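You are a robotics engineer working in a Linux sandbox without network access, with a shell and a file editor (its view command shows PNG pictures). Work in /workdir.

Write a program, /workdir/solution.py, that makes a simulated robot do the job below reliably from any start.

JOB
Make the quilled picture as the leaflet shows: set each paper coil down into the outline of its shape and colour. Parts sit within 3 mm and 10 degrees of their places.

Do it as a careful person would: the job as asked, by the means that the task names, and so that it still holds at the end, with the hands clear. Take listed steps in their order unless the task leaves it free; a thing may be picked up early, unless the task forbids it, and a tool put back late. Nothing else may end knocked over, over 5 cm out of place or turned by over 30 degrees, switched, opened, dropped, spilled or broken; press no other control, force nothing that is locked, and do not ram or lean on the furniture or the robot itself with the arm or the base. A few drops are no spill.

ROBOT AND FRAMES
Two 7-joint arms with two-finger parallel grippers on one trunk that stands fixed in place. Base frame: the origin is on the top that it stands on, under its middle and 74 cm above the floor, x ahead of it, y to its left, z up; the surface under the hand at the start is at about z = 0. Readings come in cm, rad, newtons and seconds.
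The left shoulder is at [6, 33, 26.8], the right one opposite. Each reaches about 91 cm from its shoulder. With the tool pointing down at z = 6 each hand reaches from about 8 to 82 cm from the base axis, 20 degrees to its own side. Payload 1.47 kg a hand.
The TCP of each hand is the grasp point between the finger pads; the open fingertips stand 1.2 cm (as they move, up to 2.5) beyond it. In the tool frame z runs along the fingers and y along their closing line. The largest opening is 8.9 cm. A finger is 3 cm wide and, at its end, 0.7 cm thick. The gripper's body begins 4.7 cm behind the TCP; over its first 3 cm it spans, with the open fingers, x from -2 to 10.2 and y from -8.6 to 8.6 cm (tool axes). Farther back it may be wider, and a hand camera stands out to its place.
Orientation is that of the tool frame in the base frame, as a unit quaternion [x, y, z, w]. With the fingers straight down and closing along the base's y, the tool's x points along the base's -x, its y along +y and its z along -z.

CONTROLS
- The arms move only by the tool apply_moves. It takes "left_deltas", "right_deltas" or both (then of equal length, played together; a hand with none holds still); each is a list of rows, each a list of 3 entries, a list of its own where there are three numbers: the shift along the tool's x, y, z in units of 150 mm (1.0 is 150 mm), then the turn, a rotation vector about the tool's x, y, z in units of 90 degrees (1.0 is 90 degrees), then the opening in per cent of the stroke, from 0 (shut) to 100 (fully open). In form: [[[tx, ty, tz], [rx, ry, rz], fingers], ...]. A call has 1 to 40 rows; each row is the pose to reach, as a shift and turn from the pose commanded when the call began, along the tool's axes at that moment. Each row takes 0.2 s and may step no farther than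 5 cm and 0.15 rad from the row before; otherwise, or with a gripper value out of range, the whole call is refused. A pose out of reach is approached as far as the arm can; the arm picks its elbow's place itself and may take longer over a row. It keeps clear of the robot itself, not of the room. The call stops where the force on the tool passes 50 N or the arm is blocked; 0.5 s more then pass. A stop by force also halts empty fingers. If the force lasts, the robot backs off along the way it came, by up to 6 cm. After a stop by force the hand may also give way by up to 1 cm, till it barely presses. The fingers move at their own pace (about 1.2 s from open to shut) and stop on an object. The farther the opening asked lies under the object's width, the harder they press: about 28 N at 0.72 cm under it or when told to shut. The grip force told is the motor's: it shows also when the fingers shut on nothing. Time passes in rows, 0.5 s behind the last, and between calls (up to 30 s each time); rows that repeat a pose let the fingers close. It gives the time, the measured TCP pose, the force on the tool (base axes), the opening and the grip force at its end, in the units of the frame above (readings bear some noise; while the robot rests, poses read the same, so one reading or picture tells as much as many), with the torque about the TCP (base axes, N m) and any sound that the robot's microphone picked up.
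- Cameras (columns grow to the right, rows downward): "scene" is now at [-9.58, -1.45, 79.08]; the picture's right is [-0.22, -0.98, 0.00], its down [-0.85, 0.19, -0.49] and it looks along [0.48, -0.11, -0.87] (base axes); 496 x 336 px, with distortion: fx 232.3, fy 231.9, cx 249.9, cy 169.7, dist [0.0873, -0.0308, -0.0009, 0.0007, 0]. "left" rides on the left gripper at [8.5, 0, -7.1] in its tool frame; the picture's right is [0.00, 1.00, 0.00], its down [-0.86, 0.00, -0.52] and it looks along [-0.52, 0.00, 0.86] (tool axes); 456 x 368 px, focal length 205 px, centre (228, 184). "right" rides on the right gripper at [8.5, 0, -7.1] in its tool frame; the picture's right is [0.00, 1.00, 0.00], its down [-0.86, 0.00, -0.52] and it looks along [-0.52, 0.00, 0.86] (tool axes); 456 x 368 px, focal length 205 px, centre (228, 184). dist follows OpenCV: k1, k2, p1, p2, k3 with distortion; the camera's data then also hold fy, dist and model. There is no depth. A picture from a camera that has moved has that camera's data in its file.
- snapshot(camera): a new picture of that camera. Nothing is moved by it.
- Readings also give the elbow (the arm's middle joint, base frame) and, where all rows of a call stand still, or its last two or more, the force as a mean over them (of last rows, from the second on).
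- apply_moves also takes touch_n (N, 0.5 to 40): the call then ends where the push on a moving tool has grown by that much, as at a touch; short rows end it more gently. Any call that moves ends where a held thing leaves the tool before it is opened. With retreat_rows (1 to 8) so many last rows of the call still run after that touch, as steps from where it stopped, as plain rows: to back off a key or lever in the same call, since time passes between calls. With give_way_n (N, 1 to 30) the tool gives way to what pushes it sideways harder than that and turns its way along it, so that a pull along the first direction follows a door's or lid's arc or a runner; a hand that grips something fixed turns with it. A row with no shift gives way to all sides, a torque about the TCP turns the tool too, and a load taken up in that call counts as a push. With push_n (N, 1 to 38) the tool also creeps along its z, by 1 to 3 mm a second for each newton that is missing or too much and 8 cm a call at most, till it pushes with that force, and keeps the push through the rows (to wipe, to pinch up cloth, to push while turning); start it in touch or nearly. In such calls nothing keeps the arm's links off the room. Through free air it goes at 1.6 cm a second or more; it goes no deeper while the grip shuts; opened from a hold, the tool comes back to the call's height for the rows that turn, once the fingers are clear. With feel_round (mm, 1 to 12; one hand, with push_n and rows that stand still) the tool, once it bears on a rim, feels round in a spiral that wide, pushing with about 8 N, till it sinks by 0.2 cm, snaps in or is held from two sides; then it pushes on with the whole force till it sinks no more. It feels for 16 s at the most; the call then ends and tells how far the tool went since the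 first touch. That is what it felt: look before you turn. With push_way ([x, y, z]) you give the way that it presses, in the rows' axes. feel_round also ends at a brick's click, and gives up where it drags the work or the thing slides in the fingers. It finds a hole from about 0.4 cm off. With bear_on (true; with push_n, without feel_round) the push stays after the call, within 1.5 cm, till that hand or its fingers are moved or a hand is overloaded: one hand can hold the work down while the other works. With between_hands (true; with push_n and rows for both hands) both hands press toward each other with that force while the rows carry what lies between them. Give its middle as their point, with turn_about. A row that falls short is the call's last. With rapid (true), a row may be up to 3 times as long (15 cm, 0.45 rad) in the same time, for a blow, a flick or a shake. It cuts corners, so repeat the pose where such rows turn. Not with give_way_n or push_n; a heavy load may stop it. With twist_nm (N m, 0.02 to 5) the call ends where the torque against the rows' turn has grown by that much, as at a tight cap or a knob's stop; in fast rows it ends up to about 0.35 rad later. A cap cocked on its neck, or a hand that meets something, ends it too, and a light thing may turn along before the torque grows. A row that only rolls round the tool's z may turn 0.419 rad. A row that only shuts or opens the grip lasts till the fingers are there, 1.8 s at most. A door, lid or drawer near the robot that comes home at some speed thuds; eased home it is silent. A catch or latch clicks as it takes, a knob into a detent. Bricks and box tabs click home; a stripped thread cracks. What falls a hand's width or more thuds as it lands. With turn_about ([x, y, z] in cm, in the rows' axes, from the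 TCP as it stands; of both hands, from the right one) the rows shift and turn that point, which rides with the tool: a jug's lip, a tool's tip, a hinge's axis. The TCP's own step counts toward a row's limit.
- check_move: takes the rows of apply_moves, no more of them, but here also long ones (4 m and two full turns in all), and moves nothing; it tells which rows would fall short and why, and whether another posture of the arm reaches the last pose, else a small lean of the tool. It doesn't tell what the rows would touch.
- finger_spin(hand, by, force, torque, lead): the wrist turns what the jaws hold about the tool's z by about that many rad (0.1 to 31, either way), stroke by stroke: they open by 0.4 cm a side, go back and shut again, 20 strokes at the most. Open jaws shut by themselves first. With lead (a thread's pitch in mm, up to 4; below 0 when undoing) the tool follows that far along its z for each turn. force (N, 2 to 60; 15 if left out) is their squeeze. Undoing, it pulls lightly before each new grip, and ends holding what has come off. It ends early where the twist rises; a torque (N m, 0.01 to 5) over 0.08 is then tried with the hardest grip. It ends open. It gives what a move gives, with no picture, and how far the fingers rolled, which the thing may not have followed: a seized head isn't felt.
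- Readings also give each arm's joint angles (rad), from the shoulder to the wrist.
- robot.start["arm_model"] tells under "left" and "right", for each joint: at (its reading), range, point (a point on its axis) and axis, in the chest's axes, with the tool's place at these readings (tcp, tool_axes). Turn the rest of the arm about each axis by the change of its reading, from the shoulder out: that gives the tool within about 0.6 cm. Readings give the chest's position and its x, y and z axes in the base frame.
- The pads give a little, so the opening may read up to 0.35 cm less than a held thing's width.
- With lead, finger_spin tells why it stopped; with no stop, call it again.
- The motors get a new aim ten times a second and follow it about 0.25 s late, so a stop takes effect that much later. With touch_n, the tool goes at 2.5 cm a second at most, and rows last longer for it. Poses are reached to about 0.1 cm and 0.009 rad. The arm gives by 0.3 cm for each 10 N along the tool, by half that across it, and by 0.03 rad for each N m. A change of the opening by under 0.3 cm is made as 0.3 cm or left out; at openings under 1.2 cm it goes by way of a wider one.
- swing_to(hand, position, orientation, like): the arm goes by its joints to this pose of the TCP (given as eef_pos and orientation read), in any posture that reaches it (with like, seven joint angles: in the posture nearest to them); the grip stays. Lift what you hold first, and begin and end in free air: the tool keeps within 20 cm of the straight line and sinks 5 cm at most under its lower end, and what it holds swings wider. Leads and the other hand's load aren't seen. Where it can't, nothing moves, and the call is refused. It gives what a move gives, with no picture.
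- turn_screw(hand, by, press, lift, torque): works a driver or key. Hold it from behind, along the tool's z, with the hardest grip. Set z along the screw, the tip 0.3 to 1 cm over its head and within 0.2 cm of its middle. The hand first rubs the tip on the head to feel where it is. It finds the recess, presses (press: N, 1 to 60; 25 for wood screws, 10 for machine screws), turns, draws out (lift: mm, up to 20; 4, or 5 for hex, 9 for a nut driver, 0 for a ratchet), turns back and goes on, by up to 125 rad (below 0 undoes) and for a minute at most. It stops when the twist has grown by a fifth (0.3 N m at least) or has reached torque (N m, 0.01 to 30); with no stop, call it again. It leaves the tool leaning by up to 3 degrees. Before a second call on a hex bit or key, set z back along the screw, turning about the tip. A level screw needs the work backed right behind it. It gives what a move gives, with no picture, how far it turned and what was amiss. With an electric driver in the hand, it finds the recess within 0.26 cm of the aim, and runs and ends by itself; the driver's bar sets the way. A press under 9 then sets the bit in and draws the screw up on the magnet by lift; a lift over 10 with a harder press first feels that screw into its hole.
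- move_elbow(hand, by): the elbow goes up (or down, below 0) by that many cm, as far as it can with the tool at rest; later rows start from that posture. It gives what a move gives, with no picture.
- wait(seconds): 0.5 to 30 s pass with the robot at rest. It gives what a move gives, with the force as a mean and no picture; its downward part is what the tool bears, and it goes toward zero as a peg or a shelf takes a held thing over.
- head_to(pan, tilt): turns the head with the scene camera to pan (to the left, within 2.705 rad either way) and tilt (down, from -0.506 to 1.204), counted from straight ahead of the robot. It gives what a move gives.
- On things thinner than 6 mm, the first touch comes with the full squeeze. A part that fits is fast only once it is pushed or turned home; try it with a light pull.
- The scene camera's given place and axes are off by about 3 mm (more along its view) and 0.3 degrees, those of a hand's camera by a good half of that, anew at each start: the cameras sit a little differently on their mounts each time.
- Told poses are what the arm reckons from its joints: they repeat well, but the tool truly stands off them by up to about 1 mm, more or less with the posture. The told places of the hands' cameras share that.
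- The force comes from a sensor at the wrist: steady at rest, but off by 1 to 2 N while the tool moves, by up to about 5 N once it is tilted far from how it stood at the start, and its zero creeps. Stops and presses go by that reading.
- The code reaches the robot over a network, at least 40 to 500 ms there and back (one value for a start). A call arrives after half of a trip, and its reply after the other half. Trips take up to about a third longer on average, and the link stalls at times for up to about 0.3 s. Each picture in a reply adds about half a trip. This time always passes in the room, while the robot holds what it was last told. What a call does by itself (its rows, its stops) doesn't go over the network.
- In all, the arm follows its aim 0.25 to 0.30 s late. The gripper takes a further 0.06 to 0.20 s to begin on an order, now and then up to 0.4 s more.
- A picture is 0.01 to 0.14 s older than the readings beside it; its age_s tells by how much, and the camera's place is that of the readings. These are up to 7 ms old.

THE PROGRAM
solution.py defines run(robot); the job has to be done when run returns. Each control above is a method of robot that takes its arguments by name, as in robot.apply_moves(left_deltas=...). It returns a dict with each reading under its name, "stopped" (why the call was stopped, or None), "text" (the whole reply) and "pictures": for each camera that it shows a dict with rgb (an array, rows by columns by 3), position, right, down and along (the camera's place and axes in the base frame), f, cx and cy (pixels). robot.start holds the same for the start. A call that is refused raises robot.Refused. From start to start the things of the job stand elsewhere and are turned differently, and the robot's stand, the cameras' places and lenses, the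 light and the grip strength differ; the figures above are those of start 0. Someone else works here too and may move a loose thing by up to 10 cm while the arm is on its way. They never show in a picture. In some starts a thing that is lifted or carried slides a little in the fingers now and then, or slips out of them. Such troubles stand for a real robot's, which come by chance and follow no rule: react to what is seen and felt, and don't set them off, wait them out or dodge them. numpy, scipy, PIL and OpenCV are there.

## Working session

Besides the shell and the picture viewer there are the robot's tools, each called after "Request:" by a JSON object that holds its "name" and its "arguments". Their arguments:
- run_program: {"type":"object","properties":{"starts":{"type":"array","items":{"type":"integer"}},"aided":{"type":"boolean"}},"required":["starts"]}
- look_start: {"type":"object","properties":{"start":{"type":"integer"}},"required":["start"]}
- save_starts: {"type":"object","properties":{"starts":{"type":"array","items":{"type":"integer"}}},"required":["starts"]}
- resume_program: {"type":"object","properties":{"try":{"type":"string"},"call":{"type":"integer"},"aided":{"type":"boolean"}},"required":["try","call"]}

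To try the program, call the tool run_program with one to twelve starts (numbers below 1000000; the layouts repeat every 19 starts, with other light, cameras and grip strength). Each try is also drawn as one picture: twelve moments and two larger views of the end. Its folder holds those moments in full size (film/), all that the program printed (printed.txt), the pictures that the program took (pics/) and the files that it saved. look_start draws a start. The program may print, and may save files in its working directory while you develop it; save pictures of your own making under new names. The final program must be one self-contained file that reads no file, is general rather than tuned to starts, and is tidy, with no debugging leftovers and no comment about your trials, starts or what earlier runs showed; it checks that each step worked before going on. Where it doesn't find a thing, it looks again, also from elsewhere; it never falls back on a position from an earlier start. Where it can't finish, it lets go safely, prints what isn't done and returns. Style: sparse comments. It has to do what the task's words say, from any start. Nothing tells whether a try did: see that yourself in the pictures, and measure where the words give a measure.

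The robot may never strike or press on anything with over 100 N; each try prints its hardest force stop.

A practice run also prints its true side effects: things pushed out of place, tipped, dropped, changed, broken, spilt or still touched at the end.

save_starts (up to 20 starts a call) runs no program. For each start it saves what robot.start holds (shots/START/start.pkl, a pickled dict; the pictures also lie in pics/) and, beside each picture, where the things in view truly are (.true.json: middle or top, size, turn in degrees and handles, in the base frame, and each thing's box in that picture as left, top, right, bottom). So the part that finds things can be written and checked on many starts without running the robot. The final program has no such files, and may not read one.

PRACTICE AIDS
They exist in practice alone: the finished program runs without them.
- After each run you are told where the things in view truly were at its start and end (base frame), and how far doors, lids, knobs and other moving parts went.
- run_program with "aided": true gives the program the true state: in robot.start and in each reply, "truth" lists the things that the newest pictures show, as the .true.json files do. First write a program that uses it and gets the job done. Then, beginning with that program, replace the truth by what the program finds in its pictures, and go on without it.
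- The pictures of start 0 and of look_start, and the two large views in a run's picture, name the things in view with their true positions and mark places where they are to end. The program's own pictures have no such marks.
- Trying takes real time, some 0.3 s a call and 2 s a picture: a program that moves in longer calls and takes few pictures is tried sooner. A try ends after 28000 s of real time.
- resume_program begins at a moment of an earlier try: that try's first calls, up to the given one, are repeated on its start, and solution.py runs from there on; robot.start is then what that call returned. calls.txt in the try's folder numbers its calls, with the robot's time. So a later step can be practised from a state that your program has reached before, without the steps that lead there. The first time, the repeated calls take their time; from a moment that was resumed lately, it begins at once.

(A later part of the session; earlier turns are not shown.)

```bash
cd /workdir && ls runs && cat runs/008_start3/printed.txt | cut -c1-230 | head -220
```

```text
002_start0
003_start0
004_start0
005_start18
006_start2
007_start3
008_start3
008_start4
   STOP 26 apply_moves stopped in row 4 (right hand): the arm was blocked (forearm on something outside); the commanded pose is now the measured one
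[26 44s] travel SHORT right [ 33.95 -28.6   20.  ] [ 34.16 -20.75  16.77] 'time: 43.9\nleft_eef_pos: [33.98, 39.45, 19.99]\nleft_orientation: [0.708, 0.706, -0.001, 0.0]\nleft_ft_force: [-0.2, -0.1, 0.0]\nleft_moment: [0.03, -0.03
[28 45s] prepare board [34.5   6.11] -90.2 tray [34.4   5.48] -0.1 coils 19 or(48,-11) ye(41,26) gr(36,27) pu(45,-20) bl(38,-13) ye(31,25) ye(33,-15) bl(22,-17) re(24,25) or(38,-20) pi(31,-20) br(38,40) or(44,34) gr(24,33) pi(38,3
    left [ 0.3  -0.21 -4.2  -0.01  0.01  0.01] [191.35 191.05 194.99]
    right [ 0.91  0.92 -1.08 -0.02 -0.   -0.  ] [189.85 195.78 196.5 ]
[35 58s] grip True left brown at [37.95 39.84  1.3 ] sc 0.96 cost 0.0 lean 0 turn 78 w 2.28/2.29 F 17.5 exact True d [ 0.03  0.35  0.13 -0.01 -0.   -0.06]
slid? [0. 0.] 0.32499417662620544
insert [ 0.25  0.66 -0.11] [-0.2  0.1  0.5]
seated brown [0.05 0.02] 0.45771151781082153 0.7916666666666666
[47 78s] grip True left orange at [44.44 33.69  1.3 ] sc 0.92 cost 0.0 lean 0 turn 106 w 2.00/2.00 F 17.6 exact True d [-0.06 -0.11 -0.27  0.   -0.06  0.11]
slid? [ 0. -0. -0.  0.] 0.29426538944244385
insert [ 0.22 -0.14 -4.79] [-0.5 -0.2  0.2]
slid? [-0. -0. -0. -0.] 0.30216285586357117
insert [-0.12  0.11 -4.22] [-0.5 -0.2  0.2]
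slid? [ 0.   -0.01  0.   -0.  ] 0.312745064496994
insert [ 0.62  0.34 -5.49] [-0.5 -0.1  0.4]
[67 112s] set_down left [44.52 30.97  7.82]
[72 118s] grip True left orange at [44.47 30.98  1.3 ] sc 0.91 cost 0.0 lean 0 turn 48 w 2.00/2.00 F 18.1 exact True d [-0.32 -0.05 -0.12 -0.    0.03  0.14]
slid? [ 0.    0.    0.01 -0.  ] 0.6403952836990356
insert [-0.   0.2 -0.5] [-0.3 -0.3  0.4]
seated orange [ 0.01 -0.03  0.   -0.02] 0.5472766757011414 0.7478260869565218
[86 139s] grip True right orange at [ 30.62 -26.83   1.3 ] sc 0.79 cost 0.0 lean 0 turn -80 w 2.00/2.00 F 18.4 exact True d [-0.04  0.09  0.42 -0.   -0.02 -0.01]
slid? [ 0.42 -0.07  0.    0.  ] 0.3122856914997101
[93 154s] set_down right [ 26.49 -12.5    7.8 ]
[98 160s] grip True right orange at [ 26.42 -12.52   1.3 ] sc 0.91 cost 0.0 lean 0 turn -0 w 2.00/2.00 F 16.9 exact True d [-0.63  0.04  0.33 -0.    0.07  0.06]
slid? [ 0.6  -0.03 -0.08 -0.12] 0.3821716904640198
[105 174s] set_down right [ 26.4  -12.57   7.85]
[111 182s] grip True right orange at [ 26.39 -12.42   1.3 ] sc 0.89 cost 0.0 lean 0 turn 3 w 2.00/2.00 F 17.6 exact True d [-0.36  0.13 -0.02  0.    0.02 -0.14]
slid? [ 0.6  -0.01 -0.    0.01] 0.3071840703487396
[118 196s] set_down right [ 26.44 -12.6    7.83]
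[124 204s] grip True right orange at [ 26.42 -12.56   1.3 ] sc 0.88 cost 0.0 lean 0 turn 1 w 2.00/2.00 F 17.3 exact True d [-0.23  0.04 -0.47  0.    0.04 -0.14]
slid? [ 0.54 -0.   -0.    0.  ] 0.3263879120349884
[131 217s] set_down right [ 26.4  -12.51   7.76]
[137 225s] grip True right orange at [ 26.39 -12.53   1.3 ] sc 0.87 cost 0.0 lean 0 turn 0 w 2.00/2.00 F 16.9 exact True d [ 0.16  0.07  0.07 -0.   -0.02 -0.15]
slid? [ 0.48 -0.05 -0.    0.  ] 0.3242657482624054
[144 239s] set_down right [ 26.44 -12.47   7.78]
[150 246s] grip True right orange at [ 26.41 -12.51   1.3 ] sc 0.87 cost 0.0 lean 0 turn 0 w 2.00/2.00 F 17.0 exact True d [ 0.39 -0.01  0.01 -0.   -0.02 -0.08]
slid? [ 0.44 -0.04 -0.01  0.  ] 0.31467175483703613
[157 260s] set_down right [ 26.45 -12.49   7.86]
[162 266s] grip True right orange at [ 26.41 -12.5    1.3 ] sc 0.87 cost 0.0 lean 0 turn 1 w 2.00/2.00 F 17.6 exact True d [-1.13  0.07 -0.23 -0.   -0.01 -0.07]
slid? [ 0.6   0.04 -0.    0.  ] 0.3295418322086334
[169 280s] set_down right [ 26.3  -12.62   7.85]
[175 287s] grip True right orange at [ 26.37 -12.51   1.3 ] sc 0.87 cost 0.0 lean 0 turn 0 w 2.00/2.00 F 18.8 exact True d [-0.31  0.08 -0.3  -0.   -0.03 -0.17]
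slid? [ 0.6  -0.01  0.    0.  ] 0.3550248146057129
[182 301s] set_down right [ 26.37 -12.49   7.82]
[187 307s] grip True right orange at [ 26.36 -12.56   1.3 ] sc 0.86 cost 0.0 lean 0 turn 1 w 2.00/2.00 F 17.6 exact True d [-1.02 -0.01 -0.17 -0.   -0.01  0.09]
slid? [ 0.6   0.   -0.01  0.01] 0.33122509717941284
[194 321s] set_down right [ 26.32 -12.65   7.82]
[200 328s] grip True right orange at [ 26.41 -12.59   1.3 ] sc 0.90 cost 0.0 lean 0 turn 0 w 2.00/2.00 F 17.9 exact True d [-0.15  0.09  0.46  0.    0.   -0.06]
slid? [ 0.44 -0.04  0.01 -0.  ] 0.36432698369026184
[207 342s] set_down right [ 26.44 -12.54   7.82]
[212 348s] grip True right orange at [ 26.42 -12.53   1.3 ] sc 0.88 cost 0.0 lean 0 turn 0 w 2.00/2.00 F 17.2 exact True d [-0.7   0.04  0.59  0.   -0.01  0.1 ]
slid? [ 0.5  -0.02 -0.01  0.01] 0.36398833990097046
[219 361s] set_down right [ 26.41 -12.59   7.82]
[225 369s] grip True right orange at [ 26.42 -12.52   1.3 ] sc 0.91 cost 0.0 lean 0 turn 0 w 2.00/2.00 F 18.5 exact True d [-0.4   0.15  0.    0.    0.01 -0.14]
slid? [ 0.57 -0.01  0.01  0.  ] 0.3197941482067108
[232 383s] set_down right [ 26.34 -12.55   7.79]
[238 390s] grip True right orange at [ 26.37 -12.52   1.3 ] sc 0.89 cost 0.0 lean 0 turn 0 w 2.00/2.00 F 18.4 exact True d [-0.37  0.12 -0.49 -0.   -0.04 -0.01]
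slid? [ 0.54  0.05 -0.44 -0.04] 0.35342371463775635
[245 404s] set_down right [ 26.36 -12.56   7.78]
[250 410s] grip True right orange at [ 26.57 -12.26   1.3 ] sc 0.89 cost 0.0 lean 0 turn 2 w 2.00/2.00 F 17.3 exact True d [-0.02  0.06 -0.02 -0.    0.01  0.09]
slid? [ 0.5  -0.   -0.01  0.01] 0.3341832160949707
[257 424s] set_down right [ 26.45 -12.48   7.79]
[263 431s] grip True right orange at [ 26.4  -12.48   1.3 ] sc 0.88 cost 0.0 lean 0 turn 0 w 2.00/2.00 F 16.4 exact True d [-0.19  0.05 -0.3  -0.   -0.   -0.04]
slid? [ 0.6   0.01 -0.    0.  ] 0.3182867765426636
[270 444s] set_down right [ 26.44 -12.51   7.81]
[275 450s] grip True right orange at [ 26.4  -12.49   1.3 ] sc 0.88 cost 0.0 lean 0 turn 0 w 2.00/2.00 F 17.6 exact True d [ 0.21  0.08 -0.17 -0.   -0.03 -0.11]
slid? [ 0.5  -0.05 -0.    0.  ] 0.3416343927383423
[282 464s] set_down right [ 26.4  -12.53   7.85]
[288 471s] grip True right orange at [ 26.4  -12.53   1.3 ] sc 0.90 cost 0.0 lean 0 turn 0 w 2.00/2.00 F 17.3 exact True d [-0.72  0.06 -0.64  0.    0.04 -0.11]
slid? [ 0.52  0.   -0.44  0.04] 0.3265821039676666
[295 485s] set_down right [ 26.4  -12.49   7.82]
[300 491s] grip True right orange at [ 26.62 -12.24   1.3 ] sc 0.90 cost 0.0 lean 0 turn -0 w 2.00/2.00 F 18.5 exact True d [-0.9   0.08  0.56 -0.   -0.05 -0.07]
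slid? [ 0.57 -0.05 -0.    0.01] 0.3018111288547516
[307 505s] set_down right [ 26.32 -12.55   7.89]
[313 512s] grip True right orange at [ 26.38 -12.52   1.3 ] sc 0.90 cost 0.0 lean 0 turn 1 w 2.00/2.00 F 16.6 exact True d [ 0.31  0.11  0.24 -0.   -0.04 -0.05]
slid? [ 0.48 -0.05  0.   -0.  ] 0.333402544260025
[320 526s] set_down right [ 26.48 -12.53   7.84]
[325 532s] grip True right orange at [ 26.7 -12.3   1.3] sc 0.91 cost 0.0 lean 0 turn 2 w 2.00/2.00 F 17.4 exact True d [ 0.33  0.1  -0.13 -0.   -0.02 -0.14]
slid? [ 0.45 -0.05 -0.   -0.  ] 0.32952138781547546
[332 546s] set_down right [ 26.34 -12.51   7.83]
[338 554s] grip True right orange at [ 26.37 -12.43   1.3 ] sc 0.90 cost 0.0 lean 0 turn 1 w 2.00/2.00 F 17.9 exact True d [-0.22  0.1   0.31 -0.   -0.   -0.18]
slid? [ 0.01 -0.   -0.    0.  ] 0.34185102581977844
insert [ 0.05 -0.27 -0.79] [-0.1  0.7  0.9]
seated orange [ 0.11 -0.04  0.09 -0.05] 0.5673884749412537 0.7295597484276729
[350 572s] grip True right orange at [ 37.87 -19.51   1.3 ] sc 0.86 cost 0.0 lean 0 turn -113 w 2.00/2.00 F 18.1 exact True d [ 0.64  0.02 -0.83  0.   -0.08  0.05]
slid? [-0.   -0.01 -0.01  0.  ] 0.5427422523498535
insert [0.22 0.08 0.66] [-0.5  0.3  3. ]
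seated orange [-0.05  0.05 -0.06  0.03] 0.6022492051124573 0.734982332155477
[369 601s] grip True right yellow at [ 32.93 -14.7    1.3 ] sc 0.85 cost 0.6 lean 0 turn 69 w 2.00/2.00 F 18.3 exact True d [-0.23  0.22  0.06 -0.   -0.02 -0.28]
slid? [0.01 0.   0.01 0.  ] 0.21521811187267303
[376 616s] set_down right [ 30.89 -13.02   7.76]
[381 622s] grip True right yellow at [ 30.96 -12.45   1.3 ] sc 0.84 cost 0.6 lean 0 turn 53 w 2.00/2.00 F 17.5 exact True d [-0.59  0.21  0.86  0.    0.03 -0.33]
slid? [-0. -0.  0. -0.] 0.5268465876579285
insert [0.11 0.   0.16] [-0.4  0.7  1. ]
seated yellow [ 0.01  0.04 -0.01  0.03] 0.4800100028514862 0.7310126582278481
[398 649s] grip True left yellow at [31.04 24.43  1.3 ] sc 0.88 cost 0.6 lean 0 turn 104 w 2.00/2.00 F 17.7 exact True d [ 0.24  0.08  0.56  0.   -0.05 -0.  ]
slid? [ 0.01 -0.   -0.01 -0.  ] 0.40503358840942383
insert [ 0.51 -0.02 -0.27] [ 0.4 -0.3  1. ]
seated yellow [-0.03 -0.02 -0.04 -0.03] 0.5312631726264954 0.7563025210084033
[410 668s] grip True left yellow at [41.27 25.38  1.3 ] sc 0.89 cost 0.6 lean 0 turn -26 w 2.00/2.00 F 18.1 exact True d [ 0.16  0.19 -0.22 -0.   -0.04 -0.06]
slid? [-0.34  0.01 -0.38  0.04] 0.4127941131591797
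[417 683s] set_down left [42.54 25.32  7.77]
[422 689s] grip True left yellow at [43.14 24.77  1.3 ] sc 0.84 cost 0.6 lean 0 turn -34 w 2.00/2.00 F 18.1 exact True d [-0.45  0.02 -0.77 -0.    0.03  0.17]
slid? [ 0.01  0.01 -0.    0.  ] 0.43994414806365967
insert [ 0.4  -0.16  0.47] [ 0.6 -0.1  1. ]
seated yellow [-0.07  0.05 -0.06  0.05] 0.41473644971847534 0.8840579710144928
   STOP 435 apply_moves stopped in row 14 (right hand): the arm was blocked (forearm on something outside); the commanded pose is now the measured one
[435 713s] travel SHORT right [ 38.1  -29.36   7.8 ] [ 38.24 -29.47   7.82] 'time: 713.4\nleft_eef_pos: [34.26, 39.51, 19.98]\nleft_orientation: [0.705, 0.709, 0.0, 0.001]\nleft_ft_force: [0.2, -0.2, 0.4]\nleft_moment: [0.03, 0.01
[442 721s] grip True right yellow at [ 38.08 -28.9    1.3 ] sc 0.84 cost 12.6 lean 0 turn 94 w 2.00/2.00 F 17.7 exact True d [-0.85  0.22 -0.27 -0.   -0.02 -0.2 ]
slid? [0.   0.   0.01 0.  ] 0.3098045289516449
insert [-0.11  0.57 -0.05] [-0.1  0.9  0.9]
seated yellow [0.09 0.03 0.08 0.02] 0.3882973790168762 0.8303571428571429
[460 749s] grip True left green at [29.18 23.42  1.3 ] sc 0.95 cost 0.0 lean 0 turn 107 w 1.80/1.79 F 18.2 exact True d [ 0.54 -0.1   0.64 -0.   -0.09  0.03]
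slid? [ 0. -0.  0.  0.] 0.5956553816795349
insert [ 0.25 -0.26 -0.41] [ 0.6 -0.3  0.5]
seated green [-0.03  0.01 -0.04  0.01] 0.6083793640136719 0.9508196721311475
[468 759s] could_travel True 
[473 766s] grip True left green at [24.36 32.72  1.3 ] sc 0.97 cost 6.5 lean 10 turn 110 w 1.78/1.85 F 18.5 exact False d [-1.33  0.96 -1.89 -0.07  0.03 -0.41]
[478 778s] set_down left [30.82 26.37  7.9 ]
[483 784s] grip True left green at [30.96 26.51  1.3 ] sc 0.96 cost 0.0 lean 0 turn 61 w 1.80/1.79 F 17.8 exact True d [ 0.15 -0.17  0.6  -0.    0.03  0.01]
slid? [-0.   -0.    0.01  0.  ] 0.5434443950653076
insert [ 0.59 -0.69  0.2 ] [-0.5  0.4  3.3]
seated green [0.05 0.04 0.06 0.04] 0.59133380651474 0.8823529411764706
[496 808s] grip True right purple at [ 44.67 -20.54   1.3 ] sc 0.94 cost 0.3 lean 0 turn -130 w 1.28/1.27 F 16.4 exact True d [ 0.77 -0.03  0.03  0.    0.01 -0.11]
slid? [ 0.01  0.   -0.    0.01] 0.4742166996002197
insert [ 0.3   0.3  -1.11] [-0.2  0.9  0.8]
seated purple [ 0.11  0.    0.08 -0.  ] 0.5431832671165466 0.6446280991735537
[509 828s] grip True right blue at [ 22.45 -17.09   1.3 ] sc 0.92 cost 0.0 lean 0 turn -65 w 2.10/2.08 F 17.8 exact True d [-0.06  0.12 -0.78 -0.    0.    0.26]
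slid? [ 0.05 -0.01 -0.   -0.  ] 0.34677964448928833
insert [ 0.57  0.25 -1.63] [-0.8  0.9  1.5]
seated blue [-0.43 -0.13 -0.03 -0.1 ] 0.4782152473926544 0.6
[522 848s] grip True right pink at [ 30.94 -20.18   1.3 ] sc 0.93 cost 0.0 lean 0 turn -98 w 1.60/1.61 F 18.1 exact True d [ 0.33  0.    0.03  0.    0.04 -0.08]
slid? [-0.   -0.05 -0.31 -0.3 ] 0.23424360156059265
[529 861s] set_down right [ 30.99 -12.51   7.77]
[534 867s] grip True right pink at [ 30.96 -12.57   1.3 ] sc 0.95 cost 0.0 lean 0 turn -83 w 1.60/1.61 F 18.0 exact True d [ 0.17  0.06  0.31 -0.   -0.05  0.07]
slid? [-0.01  0.01  0.01  0.  ] 0.20062342286109924
[541 880s] set_down right [ 30.83 -12.44   7.8 ]
[546 886s] grip True right pink at [ 30.91 -12.54   1.3 ] sc 0.95 cost 0.0 lean 0 turn -84 w 1.60/1.61 F 17.2 exact True d [ 0.84  0.06 -0.07 -0.   -0.03 -0.03]
slid? [-0.01  0.01  0.   -0.  ] 0.21444350481033325
[553 900s] set_down right [ 30.97 -12.54   7.81]
[558 906s] grip True right pink at [ 31.   -12.52   1.3 ] sc 0.97 cost 0.0 lean 0 turn -84 w 1.60/1.61 F 18.2 exact True d [ 0.49  0.05 -0.16 -0.   -0.01 -0.06]
slid? [ 0.04 -0.04  0.4   0.02] 0.14584720134735107
[565 918s] set_down right [ 30.96 -12.54   7.84]
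[571 926s] grip True right pink at [ 30.95 -12.48   1.3 ] sc 0.94 cost 0.0 lean 0 turn -85 w 1.60/1.61 F 18.1 exact True d [ 0.17  0.02  0.18  0.   -0.01  0.13]
slid? [-0.   -0.01 -0.   -0.01] 0.1710173487663269
[578 939s] set_down right [ 30.93 -12.49   7.79]
[583 945s] grip True right pink at [ 30.94 -12.55   1.3 ] sc 0.97 cost 0.0 lean 0 turn -85 w 1.60/1.61 F 18.3 exact True d [-0.02  0.02  0.15  0.   -0.01  0.03]
slid? [-0.12  0.    0.26  0.09] 0.17793278396129608
[590 958s] set_down right [ 31.04 -12.52   7.88]
[595 964s] grip True right pink at [ 30.99 -12.5    1.3 ] sc 0.93 cost 0.0 lean 0 turn -88 w 1.60/1.61 F 17.4 exact True d [ 0.59  0.04 -0.35  0.   -0.01  0.03]
slid? [-0.   -0.01 -0.59 -0.4 ] 0.12904244661331177
[602 977s] set_down right [ 30.95 -12.58   7.79]
[607 983s] grip True right pink at [ 30.95 -12.54   1.3 ] sc 0.96 cost 0.0 lean 0 turn -84 w 1.60/1.61 F 16.9 exact True d [-0.42 -0.05  0.47  0.    0.01 -0.11]
slid? [-0.    0.    0.   -0.02] 0.18772099912166595
[614 996s] set_down right [ 30.89 -12.52   7.83]
[619 1002s] grip True right pink at [ 30.93 -12.51   1.3 ] sc 0.99 cost 0.0 lean 0 turn -84 w 1.60/1.61 F 17.8 exact True d [ 0.65  0.03  0.88  0.    0.02 -0.12]
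slid? [-0.05  0.05  0.36 -0.01] 0.18016116321086884
[626 1015s] set_down right [ 30.91 -12.6    7.81]
[631 1022s] grip True right pink at [ 30.95 -12.49   1.3 ] sc 0.99 cost 0.0 lean 0 turn -84 w 1.60/1.61 F 18.5 exact True d [ 0.07 -0.01 -0.37 -0.   -0.01 -0.01]
slid? [-0.03  0.    0.65 -0.32] 0.10732130706310272
[638 1034s] set_down right [ 30.87 -12.54   7.79]
[644 1042s] grip True right pink at [ 30.95 -12.57   1.3 ] sc 0.98 cost 0.0 lean 0 turn -84 w 1.60/1.61 F 16.7 exact True d [ 0.55 -0.   -0.49 -0.    0.04  0.11]
slid? [-0.01  0.01 -0.65 -0.02] 0.13254551589488983
[651 1055s] set_down right [ 31.02 -12.53   7.8 ]
[656 1062s] grip True right pink at [ 30.98 -12.5    1.3 ] sc 0.96 cost 0.0 lean 0 turn -88 w 1.60/1.61 F 18.3 exact True d [ 0.38  0.   -1.    0.   -0.03  0.14]
slid? [-0.02  0.01 -0.35  0.33] 0.18385455012321472
[663 1075s] set_down right [ 30.93 -12.59   7.86]
[668 1081s] grip True right pink at [ 30.97 -12.56   1.3 ] sc 0.97 cost 0.0 lean 0 turn -85 w 1.60/1.61 F 18.3 exact True d [ 0.09 -0.1  -0.62 -0.    0.01  0.06]
slid? [-0.02  0.01 -0.01 -0.  ] 0.16575804352760315
[675 1094s] set_down right [ 30.98 -12.55   7.8 ]
[681 1101s] grip True right pink at [ 30.99 -12.57   1.3 ] sc 0.96 cost 0.0 lean 0 turn -84 w 1.60/1.61 F 17.5 exact True d [ 0.93 -0.06 -0.73 -0.    0.    0.16]
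slid? [-0.   -0.   -0.32 -0.3 ] 0.16668610274791718
[688 1114s] set_down right [ 31.   -12.67   7.8 ]
[693 1120s] grip True right pink at [ 30.97 -12.52   1.3 ] sc 0.96 cost 0.0 lean 0 turn -84 w 1.60/1.61 F 17.6 exact True d [ 0.59  0.03  0.13 -0.    0.01  0.11]
slid? [-0.01  0.01 -0.39 -0.34] 0.17274609208106995
[700 1133s] set_down right [ 30.94 -12.58   7.77]
[705 1139s] grip True right pink at [ 31.   -12.55   1.3 ] sc 0.96 cost 0.0 lean 0 turn -86 w 1.60/1.61 F 17.6 exact True d [ 0.37 -0.01  0.27  0.   -0.06  0.11]
slid? [-0.01 -0.    0.   -0.02] 0.12338140606880188
[712 1152s] set_down right [ 30.88 -12.55   7.78]
[718 1160s] grip True right pink at [ 30.87 -12.46   1.3 ] sc 0.98 cost 0.0 lean 0 turn -84 w 1.60/1.61 F 17.8 exact True d [-0.05  0.09  0.17 -0.   -0.02 -0.12]
slid? [-0.01 -0.   -0.   -0.02] 0.18479526042938232
[725 1173s] set_down right [ 30.92 -12.53   7.76]
[730 1180s] grip True right pink at [ 30.99 -12.51   1.3 ] sc 0.95 cost 0.0 lean 0 turn -84 w 1.60/1.61 F 17.8 exact True d [-0.24  0.06 -0.23  0.    0.07 -0.08]
slid? [-0.01  0.01  0.01 -0.01] 0.2699740529060364
insert [-0.49  0.38 -0.55] [-0.2  0.7  0.4]
seated pink [0.02 0.03 0.04 0.  ] 0.6271572709083557 0.6991869918699187
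[742 1198s] grip True right blue at [ 37.72 -12.85   1.3 ] sc 0.91 cost 0.6 lean 0 turn 74 w 2.10/2.08 F 17.9 exact True d [-0.36  0.23 -0.19  0.   -0.04  0.22]
slid? [ 0.07  0.05 -0.    0.  ] 0.2142757624387741
[749 1212s] set_down right [ 38.87 -12.2    7.85]
[754 1218s] grip True right blue at [ 38.48 -12.6    1.3 ] sc 0.90 cost 0.0 lean 0 turn 11 w 2.10/2.08 F 17.6 exact True d [ 0.12 -0.01 -0.07  0.   -0.    0.13]
slid? [ 0.11  0.03 -0.    0.  ] 0.5366150140762329
[761 1231s] set_down right [ 38.43 -12.5    7.79]
[766 1237s] grip True right blue at [ 38.45 -12.57   1.3 ] sc 0.93 cost 0.0 lean 0 turn 12 w 2.10/2.08 F 17.9 exact True d [-0.14 -0.02  0.51 -0.    0.03  0.02]
slid? [ 0.02 -0.01 -0.02  0.  ] 0.3909252882003784
insert [ 0.28  0.75 -0.48] [-0.4  0.7  0.7]
seated blue [-0.02 -0.01 -0.05 -0.05] 0.5830026865005493 0.45614035087719296
[780 1258s] grip True left pink at [37.86 32.26  1.3 ] sc 0.99 cost 0.6 lean 0 turn 79 w 1.60/1.61 F 18.4 exact True d [ 0.08  0.14 -0.42  0.    0.03 -0.01]
slid? [-0.02  0.01 -0.01  0.01] 0.4394878149032593
insert [-0.01  0.62 -0.47] [0.1 1.  3.7]
seated pink [ 0.01  0.06 -0.01  0.06] 0.6206562519073486 0.7361111111111112
[792 1278s] grip True left red at [31.14 32.69  1.3 ] sc 0.94 cost 0.0 lean 0 turn 61 w 1.68/1.69 F 16.4 exact True d [ 0.07  0.07 -0.28 -0.    0.   -0.05]
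slid? [ 0.04 -0.06] 0.13917545974254608
[800 1294s] set_down left [ 30.89 -12.48   7.77]
[806 1306s] grip True right red at [ 30.82 -12.34   1.3 ] sc 0.91 cost 0.0 lean 0 turn -100 w 1.68/1.69 F 16.6 exact True d [-0.01  0.13 -0.28  0.01  0.01  0.  ]
slid? [-0.01 -0.01] 0.7394170165061951
insert [ 0.09 -0.64  0.85] [-0.2  0.8  0.6]
seated red [0.12 0.05] 0.7467294335365295 0.6545454545454545
[820 1327s] grip True right red at [24.21 25.62  1.3 ] sc 0.92 cost 0.0 lean 0 turn -43 w 1.68/1.69 F 15.6 exact True d [-0.28 -0.09 -0.32 -0.01  0.02 -0.07]
slid? [ 0.   -0.02] 0.5998668074607849
insert [ 0.02 -0.07  0.85] [-0.1  0.5  0.3]
seated red [0.06 0.01] 0.8287526965141296 0.8863636363636364
[828 1338s] could_travel True 
[833 1346s] grip True right red at [ 15.75 -18.72   0.8 ] sc 0.96 cost 0.6 lean 12 turn 4 w 1.68/1.69 F 16.9 exact False d [ 0.12  0.24 -0.42  0.11 -0.05  0.  ]
[838 1357s] set_down right [ 25.5  -14.41   7.82]
[843 1364s] grip True right red at [ 24.89 -15.51   1.3 ] sc 0.91 cost 0.0 lean 0 turn 17 w 1.68/1.69 F 16.9 exact True d [-0.26 -0.32 -0.17  0.01 -0.    0.02]
slid? [-0.04  0.07] 0.40311530232429504
[850 1376s] set_down right [ 30.94 -12.55   7.82]
[855 1382s] grip True right red at [ 30.91 -12.53   1.3 ] sc 0.89 cost 0.0 lean 0 turn -24 w 1.68/1.69 F 18.9 exact True d [ 1.03  0.14  0.27 -0.    0.01  0.05]
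slid? [ 0.   -0.01] 0.8404833078384399
```

```bash
cd /workdir && cat runs/008_start4/printed.txt | cut -c1-200 | grep -v "^\[.*set_down" | head -150
```

```text
   STOP 27 apply_moves stopped in row 2 (right hand): the arm was blocked (forearm on something outside); the commanded pose is now the measured one
[27 48s] travel SHORT right [ 29.06 -28.09  20.  ] [ 29.16 -16.36  15.1 ] 'time: 47.5\nleft_eef_pos: [30.21, 39.88, 20.05]\nleft_orientation: [0.707, 0.707, -0.001, -0.001]\nleft_ft_force: [-0.1, 0.1,
[29 49s] prepare board [29.85  5.5 ] -91.1 tray [29.98  5.17] -1.0 coils 19 ye(38,23) ye(44,5) pu(40,-21) bl(34,-16) ye(29,27) gr(44,14) or(26,-15) gr(20,33) re(20,25) pi(26,-21) br(34,39) or(40,33) p
    left [-0.41 -1.43 -0.49 -0.   -0.   -0.  ] [193.28 191.54 188.13]
    right [ 0.06  0.39 -1.99 -0.04 -0.   -0.  ] [183.73 178.4  169.36]
   STOP 30 apply_moves stopped in row 4 (right hand): the arm was blocked (forearm on something outside); the commanded pose is now the measured one
[30 56s] travel SHORT right [ 29.39 -28.82  20.  ] [ 29.34 -21.25  17.04] 'time: 55.6\nleft_eef_pos: [30.21, 39.89, 20.08]\nleft_orientation: [0.707, 0.707, -0.001, -0.001]\nleft_ft_force: [-0.2, 0.0,
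[36 64s] grip True left brown at [33.94 39.48  1.3 ] sc 0.97 cost 0.0 lean 0 turn 77 w 2.28/2.29 F 17.2 exact True d [-0.04  0.03 -0.06 -0.01  0.    0.01]
   STOP 37 apply_moves stopped in row 4 (right hand): the arm was blocked (forearm on something outside); the commanded pose is now the measured one
[37 67s] travel SHORT right [ 29.39 -28.82  20.  ] [ 29.56 -25.02  18.44] 'time: 67.3\nleft_eef_pos: [33.93, 39.46, 3.8]\nleft_orientation: [0.707, 0.707, 0.002, 0.002]\nleft_ft_force: [0.0, 0.0, 0.3]
slid? [-0.  0.] 0.39547255635261536
insert [ 0.3  -0.39  0.25] [-0.1  0.   0.5]
seated brown [0.01 0.03] 0.46871986985206604 0.8155339805825242
   STOP 46 apply_moves stopped in row 3 (right hand): the arm was blocked (forearm on something outside); the commanded pose is now the measured one
[46 84s] travel SHORT right [ 29.39 -28.82  20.  ] [ 29.44 -27.52  19.38] 'time: 83.8\nleft_eef_pos: [32.04, 10.36, 7.82]\nleft_orientation: [0.983, -0.182, 0.001, 0.0]\nleft_ft_force: [0.0, -0.1, 0.0
[52 93s] grip True left orange at [40.31 33.22  1.3 ] sc 0.94 cost 0.0 lean 0 turn 106 w 2.00/2.00 F 17.2 exact True d [ 0.65 -0.09  0.   -0.    0.03  0.04]
slid? [0.   0.   0.01 0.  ] 0.2696552574634552
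insert [-0.18 -0.01 -0.13] [-0.1  0.1  0.6]
seated orange [ 0.01 -0.04 -0.01 -0.05] 0.5063847899436951 0.6825396825396826
   STOP 62 apply_moves stopped in row 4 (right hand): the arm was blocked; the commanded pose is now the measured one
[62 113s] travel SHORT right [ 25.97 -14.72   7.8 ] [ 28.16 -23.43  15.17] 'time: 112.6\nleft_eef_pos: [30.53, 39.13, 19.97]\nleft_orientation: [0.706, 0.708, -0.002, 0.001]\nleft_ft_force: [0.0, -0.1
[75 129s] grip True right orange at [ 32.79 -20.11   1.3 ] sc 0.89 cost 0.0 lean 0 turn -118 w 2.00/2.00 F 17.2 exact True d [-0.61  0.03 -0.36 -0.    0.02  0.02]
slid? [ 0.02 -0.   -0.    0.  ] 0.23957790434360504
[87 153s] grip True right orange at [ 26.16 -12.7    1.3 ] sc 0.94 cost 0.0 lean 0 turn -45 w 2.00/2.00 F 17.9 exact True d [-0.38  0.06  0.47  0.    0.02 -0.  ]
slid? [ 0. -0.  0. -0.] 0.5229784846305847
insert [0.03 0.01 0.24] [0.1 0.  0.1]
seated orange [ 0.02 -0.    0.01 -0.  ] 0.6233114004135132 0.7693920335429769
   STOP 95 apply_moves stopped in row 9 (right hand): the arm was blocked (forearm on something outside); the commanded pose is now the measured one
[95 169s] travel SHORT right [ 29.17 -41.64  20.  ] [ 28.25 -17.28  14.03] 'time: 168.6\nleft_eef_pos: [30.53, 39.16, 19.93]\nleft_orientation: [0.707, 0.707, -0.002, 0.001]\nleft_ft_force: [0.0, -0.1
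   STOP 97 apply_moves stopped in row 15 (left hand): the force on the tool passed its limit at 72 N (the readings are from after the stop) (hand on the other arm); the commanded pose is now the measu
[97 173s] travel SHORT left [ 17.85 -15.84   7.8 ] [20.07 -7.31  8.6 ] 'time: 173.4\nleft_eef_pos: [20.04, -7.37, 8.59]\nleft_orientation: [0.945, -0.326, 0.01, 0.032]\nleft_ft_force: [0.0, -0.5, 0.4]
   STOP 99 apply_moves stopped in row 3 (right hand): the arm was blocked; the commanded pose is now the measured one
[99 176s] travel SHORT right [ 29.17 -41.51  20.  ] [ 27.88 -22.27  13.43] 'time: 176.5\nleft_eef_pos: [20.04, -7.15, 8.52]\nleft_orientation: [0.942, -0.334, 0.003, 0.018]\nleft_ft_force: [0.1, -0.2,
[105 185s] grip True left orange at [ 17.69 -15.32   1.3 ] sc 0.92 cost 0.6 lean 0 turn 22 w 2.00/2.00 F 17.1 exact True d [-0.75 -0.04  0.22  0.    0.   -0.04]
   STOP 106 apply_moves stopped in row 4 (right hand): the arm was blocked (forearm on something outside); the commanded pose is now the measured one
[106 187s] travel SHORT right [ 29.39 -28.82  20.  ] [ 28.33 -24.17  15.38] 'time: 186.6\nleft_eef_pos: [17.93, -15.73, 3.78]\nleft_orientation: [0.889, -0.458, 0.001, -0.002]\nleft_ft_force: [-0.2, -
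slid? [ 0. -0. -0. -0.] 0.6194487810134888
insert [ 0.26 -0.2   0.28] [-0.5  0.2  2.5]
seated orange [-0.03 -0.01 -0.03 -0.04] 0.6024048924446106 0.8384879725085911
[116 203s] could_travel True 
[121 210s] grip True right orange at [ 25.43 -27.27   1.3 ] sc 0.96 cost 4.2 lean 6 turn -84 w 1.99/2.03 F 17.4 exact False d [-1.66 -0.01  0.99 -0.11 -0.12 -0.01]
[132 232s] grip True right orange at [ 21.54 -15.76   1.3 ] sc 0.94 cost 0.0 lean 0 turn -49 w 2.00/2.00 F 17.5 exact True d [-0.79 -0.08 -0.14  0.    0.03 -0.15]
slid? [ 0.01 -0.    0.02 -0.  ] 0.45089760422706604
insert [0.19 0.27 0.55] [ 0.3 -0.3  0.8]
seated orange [-0.    0.   -0.04  0.  ] 0.5497105717658997 0.8989547038327527
[145 256s] grip True right yellow at [ 32.79 -29.58   1.3 ] sc 0.85 cost 0.6 lean 0 turn 93 w 2.00/2.00 F 17.8 exact True d [-0.59  0.23  0.26 -0.   -0.01 -0.17]
slid? [0.01 0.   0.01 0.  ] 0.35309645533561707
insert [-0.16  0.52  0.33] [-0.3 -0.8  2.2]
seated yellow [0.06 0.04 0.09 0.01] 0.42753124237060547 0.8600682593856656
   STOP 153 apply_moves stopped in row 19 (right hand): the arm was blocked; the commanded pose is now the measured one
[153 273s] travel SHORT right [ 29.39 -28.82  20.  ] [ 29.87 -25.64  18.94] 'time: 273.0\nleft_eef_pos: [30.56, 39.1, 19.96]\nleft_orientation: [0.707, 0.707, -0.002, -0.001]\nleft_ft_force: [-0.2, 0.
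[159 281s] grip True left yellow at [28.76 27.39  1.3 ] sc 0.83 cost 0.6 lean 0 turn 55 w 2.00/2.00 F 17.7 exact True d [-0.16  0.15  0.52 -0.    0.01  0.01]
slid? [-0.   -0.    0.01 -0.  ] 0.39313262701034546
insert [ 0.24  0.62 -0.14] [-0.3  0.3  0.3]
seated yellow [ 0.   -0.09 -0.   -0.09] 0.43289807438850403 0.8048780487804879
[173 304s] grip True left yellow at [38.39 23.39  1.3 ] sc 0.86 cost 0.6 lean 0 turn 81 w 2.00/2.00 F 17.0 exact True d [-0.7   0.09 -0.2   0.    0.   -0.07]
slid? [ 0. -0. -0. -0.] 0.6971375346183777
insert [-0.4   0.32  0.24] [-0.2  0.3  0.5]
seated yellow [0.06 0.02 0.04 0.02] 0.5787141919136047 0.8930232558139535
[192 339s] grip True right yellow at [43.57  7.16  1.3 ] sc 0.90 cost 5.6 lean 0 turn 54 w 2.00/2.00 F 18.1 exact True d [ 0.44  0.06  0.25  0.    0.02 -0.24]
slid? [-0.38 -0.06 -0.01  0.01] 0.12835612893104553
   STOP 201 apply_moves stopped in row 14 (right hand): the arm was blocked (forearm on something outside); the commanded pose is now the measured one
[201 360s] travel SHORT right [ 29.39 -28.82  20.  ] [ 28.54 -14.6   16.49] 'time: 359.5\nleft_eef_pos: [30.72, 50.99, 20.04]\nleft_orientation: [0.705, 0.709, 0.002, -0.001]\nleft_ft_force: [-0.3, -0
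[207 369s] grip True left yellow at [26.83 24.94  1.3 ] sc 0.89 cost 0.6 lean 0 turn -24 w 2.00/2.00 F 17.8 exact True d [-1.12 -0.03  0.48  0.    0.01 -0.12]
   STOP 208 apply_moves stopped in row 4 (right hand): the arm was blocked (forearm on something outside); the commanded pose is now the measured one
[208 372s] travel SHORT right [ 29.39 -28.82  20.  ] [ 28.77 -19.34  17.67] 'time: 372.1\nleft_eef_pos: [26.42, 25.3, 3.71]\nleft_orientation: [0.925, -0.381, -0.001, 0.0]\nleft_ft_force: [-0.1, -0.2,
slid? [ 0.41  0.01 -0.   -0.  ] 0.391637921333313
   STOP 212 apply_moves stopped in row 4 (right hand): the arm was blocked (forearm on something outside); the commanded pose is now the measured one
[212 378s] travel SHORT right [ 29.39 -28.82  20.  ] [ 28.98 -23.2   18.59] 'time: 378.3\nleft_eef_pos: [26.8, 12.65, 7.74]\nleft_orientation: [0.98, -0.197, -0.001, 0.002]\nleft_ft_force: [-0.4, 0.0,
   STOP 219 apply_moves stopped in row 4 (right hand): the arm was blocked (forearm on something outside); the commanded pose is now the measured one
[219 391s] travel SHORT right [ 29.39 -28.82  20.  ] [ 29.22 -25.75  19.22] 'time: 391.2\nleft_eef_pos: [27.7, 24.61, 7.78]\nleft_orientation: [1.0, 0.009, -0.001, 0.0]\nleft_ft_force: [-0.2, 0.2, -0.
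[225 399s] grip True left yellow at [28.32 24.72  1.3 ] sc 0.81 cost 0.6 lean 0 turn 21 w 2.00/2.00 F 17.7 exact True d [-1.07  0.13  0.36  0.    0.01 -0.06]
   STOP 226 apply_moves stopped in row 3 (right hand): the arm was blocked (forearm on something outside); the commanded pose is now the measured one
slid? [ 0.37  0.   -0.   -0.  ] 0.3632948696613312
[239 424s] grip True left yellow at [28.32 24.68  1.3 ] sc 0.79 cost 0.6 lean 0 turn 21 w 2.00/2.00 F 17.3 exact True d [ 0.39  0.2  -0.32 -0.   -0.01 -0.07]
slid? [ 0.01 -0.    0.   -0.  ] 0.36824455857276917
insert [-0.15  0.14 -0.05] [-0.4  0.   0.3]
seated yellow [ 0.    0.   -0.01  0.01] 0.6478625535964966 0.8148148148148148
[251 443s] grip True left green at [43.78 13.86  1.3 ] sc 0.92 cost 5.0 lean 0 turn -51 w 1.80/1.80 F 18.5 exact True d [ 0.    0.01 -0.52  0.   -0.01  0.05]
slid? [ 0. -0.  0.  0.] 0.5592882633209229
insert [ 0.33 -0.58  0.09] [-0.4  0.3  0.6]
seated green [-0.01 -0.08 -0.02 -0.05] 0.5542321801185608 0.9491525423728814
[259 454s] could_travel True 
[264 463s] grip True left green at [20.2  32.58  1.3 ] sc 0.96 cost 17.2 lean 18 turn -72 w 1.72/1.87 F 17.3 exact False d [ 0.29  1.08 -0.62 -0.18  0.17  0.57]
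[274 480s] grip True left green at [26.79 26.17  1.3 ] sc 0.97 cost 0.0 lean 0 turn -32 w 1.80/1.80 F 17.8 exact True d [-0.44  0.04 -0.63  0.    0.02 -0.1 ]
slid? [-0.  0.  0.  0.] 0.5620173811912537
insert [-0.15 -0.55  0.29] [-0.6 -0.1  0.8]
seated green [ 0.02 -0.04  0.03 -0.06] 0.6306515336036682 0.9150943396226415
[288 504s] grip True right purple at [ 39.57 -21.25   1.3 ] sc 0.94 cost 0.4 lean 0 turn -132 w 1.28/1.28 F 17.5 exact True d [-0.14  0.03  0.2  -0.    0.05 -0.03]
slid? [ 0.    0.   -0.01 -0.02] 0.41030439734458923
insert [-0.5  -0.46 -0.98] [0.  0.3 0. ]
seated purple [ 0.11 -0.05  0.07 -0.03] 0.5385248064994812 0.7325581395348837
[300 525s] grip True right blue at [ 33.5  -16.16   1.3 ] sc 0.95 cost 0.0 lean 0 turn -93 w 2.10/2.09 F 17.3 exact True d [-0.01 -0.07 -0.46  0.   -0.02 -0.01]
slid? [-0.   -0.01  0.01 -0.  ] 0.2311294823884964
[312 546s] grip True right blue at [ 32.21 -12.84   1.3 ] sc 0.96 cost 0.0 lean 0 turn -83 w 2.10/2.09 F 17.1 exact True d [-0.65 -0.01  0.82 -0.   -0.02  0.06]
slid? [-0.01  0.    0.01 -0.  ] 0.15980176627635956
[324 567s] grip True right blue at [ 33.73 -14.34   1.3 ] sc 0.96 cost 0.0 lean 0 turn -79 w 2.10/2.09 F 16.9 exact True d [-0.95 -0.03 -0.7   0.    0.01 -0.05]
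slid? [-0.02  0.01  0.02  0.  ] 0.10245879739522934
[336 588s] grip True right blue at [ 33.81 -14.37   1.3 ] sc 0.96 cost 0.0 lean 0 turn -78 w 2.10/2.09 F 17.3 exact True d [-0.95  0.02 -0.42  0.   -0.05  0.04]
slid? [-0.   -0.    0.01 -0.  ] 0.18617019057273865
[348 608s] grip True right blue at [ 33.71 -14.41   1.3 ] sc 0.95 cost 0.0 lean 0 turn -79 w 2.10/2.09 F 17.1 exact True d [-0.16 -0.05  0.58  0.    0.02 -0.05]
slid? [-0.45  0.15  0.02 -0.  ] 0.10699036717414856
[360 628s] grip True right blue at [ 33.69 -14.36   1.3 ] sc 0.96 cost 0.0 lean 0 turn -78 w 2.10/2.09 F 17.4 exact True d [-1.13  0.03 -0.29  0.    0.04  0.05]
slid? [-0.39  0.14  0.01  0.  ] 0.14797693490982056
[373 650s] grip True right blue at [ 33.67 -14.38   1.3 ] sc 0.96 cost 0.0 lean 0 turn -79 w 2.10/2.09 F 17.9 exact True d [-0.72 -0.07 -0.09  0.    0.04 -0.16]
slid? [-0.01  0.01  0.01 -0.  ] 0.09112569689750671
[385 671s] grip True right blue at [ 33.67 -14.37   1.3 ] sc 0.95 cost 0.0 lean 0 turn -78 w 2.10/2.09 F 17.1 exact True d [-0.24 -0.07  0.6  -0.   -0.03  0.06]
slid? [-0.41  0.18  0.01  0.  ] 0.14731872081756592
[397 692s] grip True right blue at [ 33.72 -14.44   1.3 ] sc 0.96 cost 0.0 lean 0 turn -79 w 2.10/2.09 F 17.6 exact True d [-0.67  0.03 -0.45 -0.    0.06  0.02]
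slid? [-0.02 -0.    0.01  0.  ] 0.19507916271686554
[410 714s] grip True right blue at [ 33.69 -14.46   1.3 ] sc 0.95 cost 0.0 lean 0 turn -79 w 2.10/2.09 F 17.5 exact True d [-0.07 -0.06  0.   -0.    0.03 -0.02]
slid? [ 0.42  0.15  0.02 -0.01] 0.10552190244197845
[422 734s] grip True right blue at [ 33.75 -14.35   1.3 ] sc 0.96 cost 0.0 lean 0 turn -78 w 2.10/2.09 F 17.6 exact True d [-0.44  0.02 -0.48 -0.    0.07  0.01]
slid? [-0.02 -0.01  0.01 -0.  ] 0.1351015567779541
[434 755s] grip True right blue at [ 33.69 -14.32   1.3 ] sc 0.96 cost 0.0 lean 0 turn -79 w 2.10/2.09 F 18.0 exact True d [-0.29 -0.02  0.19  0.    0.01 -0.05]
slid? [-0.01  0.    0.02 -0.  ] 0.10777720808982849
[446 775s] grip True right blue at [ 33.7  -14.41   1.3 ] sc 0.95 cost 0.0 lean 0 turn -79 w 2.10/2.09 F 17.2 exact True d [ 0.08 -0.01 -0.43  0.   -0.03 -0.03]
slid? [-0.02 -0.01  0.01 -0.01] 0.12014754861593246
[458 796s] grip True right blue at [ 33.67 -14.39   1.3 ] sc 0.96 cost 0.0 lean 0 turn -79 w 2.10/2.09 F 17.5 exact True d [ 0.1  -0.02  0.37 -0.   -0.04 -0.01]
slid? [-0.01  0.01  0.02 -0.  ] 0.13502034544944763
[471 818s] grip True right blue at [ 33.73 -14.43   1.3 ] sc 0.95 cost 0.0 lean 0 turn -79 w 2.10/2.09 F 17.7 exact True d [-0.39  0.03 -0.71 -0.    0.01  0.04]
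slid? [ 0.53 -0.25  0.01 -0.01] 0.12716907262802124
[483 838s] grip True right blue at [ 33.66 -14.36   1.3 ] sc 0.96 cost 0.0 lean 0 turn -79 w 2.10/2.09 F 17.3 exact True d [-0.09  0.    0.75  0.   -0.01 -0.04]
slid? [-0.6   0.23  0.01  0.  ] 0.13032029569149017
[495 859s] grip True right blue at [ 33.75 -14.36   1.3 ] sc 0.94 cost 0.0 lean 0 turn -79 w 2.10/2.09 F 17.3 exact True d [-0.08  0.02 -0.18  0.   -0.03  0.05]
slid? [-0.06 -0.    0.01 -0.  ] 0.15129989385604858
[508 881s] grip True right blue at [ 33.71 -14.34   1.3 ] sc 0.95 cost 0.0 lean 0 turn -79 w 2.10/2.09 F 17.3 exact True d [-0.15 -0.01  0.46  0.    0.02 -0.04]
slid? [-0.01  0.    0.02 -0.  ] 0.1613997370004654
[520 902s] grip True right blue at [ 33.62 -14.4    1.3 ] sc 0.96 cost 0.0 lean 0 turn -79 w 2.10/2.09 F 17.9 exact True d [-0.88  0.08 -0.24 -0.    0.02  0.1 ]
slid? [-0.52 -0.14  0.01 -0.  ] 0.15958084166049957
[532 922s] grip True right blue at [ 33.71 -14.46   1.3 ] sc 0.94 cost 0.0 lean 0 turn -79 w 2.10/2.09 F 17.4 exact True d [-0.58  0.02 -0.68  0.    0.04 -0.01]
slid? [-0.02 -0.01  0.01 -0.  ] 0.16622015833854675
[544 943s] grip True right blue at [ 33.68 -14.39   1.3 ] sc 0.94 cost 0.0 lean 0 turn -79 w 2.10/2.09 F 17.4 exact True d [-0.1   0.03 -0.34 -0.    0.01 -0.04]
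slid? [-0.02 -0.01  0.01 -0.  ] 0.1330510824918747
[557 965s] grip True right blue at [ 33.68 -14.43   1.3 ] sc 0.95 cost 0.0 lean 0 turn -79 w 2.10/2.09 F 17.3 exact True d [-0.41 -0.01  0.57 -0.   -0.03  0.05]
slid? [-0.26  0.16  0.01 -0.  ] 0.1616518348455429
[569 986s] grip True right blue at [ 33.76 -14.44   1.3 ] sc 0.96 cost 0.0 lean 0 turn -78 w 2.10/2.09 F 17.7 exact True d [-1.45 -0.01  0.26  0.    0.03  0.04]
slid? [-0.02 -0.    0.   -0.  ] 0.15420766174793243
[581 1006s] grip True right blue at [ 33.72 -14.44   1.3 ] sc 0.95 cost 0.0 lean 0 turn -78 w 2.10/2.09 F 17.2 exact True d [-0.89 -0.02  0.1  -0.    0.07 -0.02]
slid? [-0.31  0.17  0.02 -0.  ] 0.08658037334680557
[590 1026s] travel SHORT right [20.08 25.34  7.8 ] [20.84 23.01  7.78] 'time: 1025.7\nleft_eef_pos: [30.72, 51.16, 20.08]\nleft_orientation: [0.705, 0.709, 0.001, -0.003]\nleft_ft_force: [-0.8, -0.1, 
[592 1028s] travel SHORT right [19.98 25.13  7.8 ] [20.86 22.98  7.85] 'time: 1027.7\nleft_eef_pos: [30.71, 51.16, 20.08]\nleft_orientation: [0.705, 0.709, 0.001, -0.003]\nleft_ft_force: [-0.6, -0.2, 
[594 1030s] travel SHORT right [19.97 25.14  7.8 ] [20.86 22.98  7.84] 'time: 1029.6\nleft_eef_pos: [30.71, 51.16, 20.08]\nleft_orientation: [0.705, 0.709, 0.001, -0.003]\nleft_ft_force: [-0.8, 0.0, -
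[596 1032s] travel SHORT right [19.97 25.14  7.8 ] [20.85 22.98  7.83] 'time: 1031.5\nleft_eef_pos: [30.71, 51.16, 20.08]\nleft_orientation: [0.705, 0.709, 0.001, -0.003]\nleft_ft_force: [-0.6, -0.1, 
[598 1034s] travel SHORT right [19.97 25.14  7.8 ] [20.85 22.98  7.83] 'time: 1033.5\nleft_eef_pos: [30.71, 51.16, 20.08]\nleft_orientation: [0.705, 0.709, 0.001, -0.003]\nleft_ft_force: [-0.7, 0.0, -
[600 1035s] travel SHORT right [19.97 25.14  7.8 ] [20.85 22.98  7.83] 'time: 1035.3\nleft_eef_pos: [30.71, 51.16, 20.08]\nleft_orientation: [0.705, 0.709, 0.001, -0.003]\nleft_ft_force: [-0.8, -0.2, 
[602 1037s] travel SHORT right [19.97 25.14  7.8 ] [20.85 22.99  7.83] 'time: 1037.2\nleft_eef_pos: [30.71, 51.16, 20.08]\nleft_orientation: [0.705, 0.709, 0.001, -0.003]\nleft_ft_force: [-0.8, -0.2, 
[604 1039s] travel SHORT right [19.97 25.14  7.8 ] [20.85 22.99  7.83] 'time: 1039.1\nleft_eef_pos: [30.71, 51.16, 20.08]\nleft_orientation: [0.705, 0.709, 0.001, -0.003]\nleft_ft_force: [-0.7, -0.2, 
[606 1041s] travel SHORT right [19.97 25.14  7.8 ] [20.85 22.99  7.83] 'time: 1041.0\nleft_eef_pos: [30.71, 51.16, 20.08]\nleft_orientation: [0.705, 0.709, 0.001, -0.003]\nleft_ft_force: [-0.8, -0.2, 
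[608 1043s] travel SHORT right [19.97 25.14  7.8 ] [20.85 22.99  7.83] 'time: 1043.0\nleft_eef_pos: [30.71, 51.16, 20.08]\nleft_orientation: [0.705, 0.709, 0.001, -0.003]\nleft_ft_force: [-0.7, -0.2, 
```

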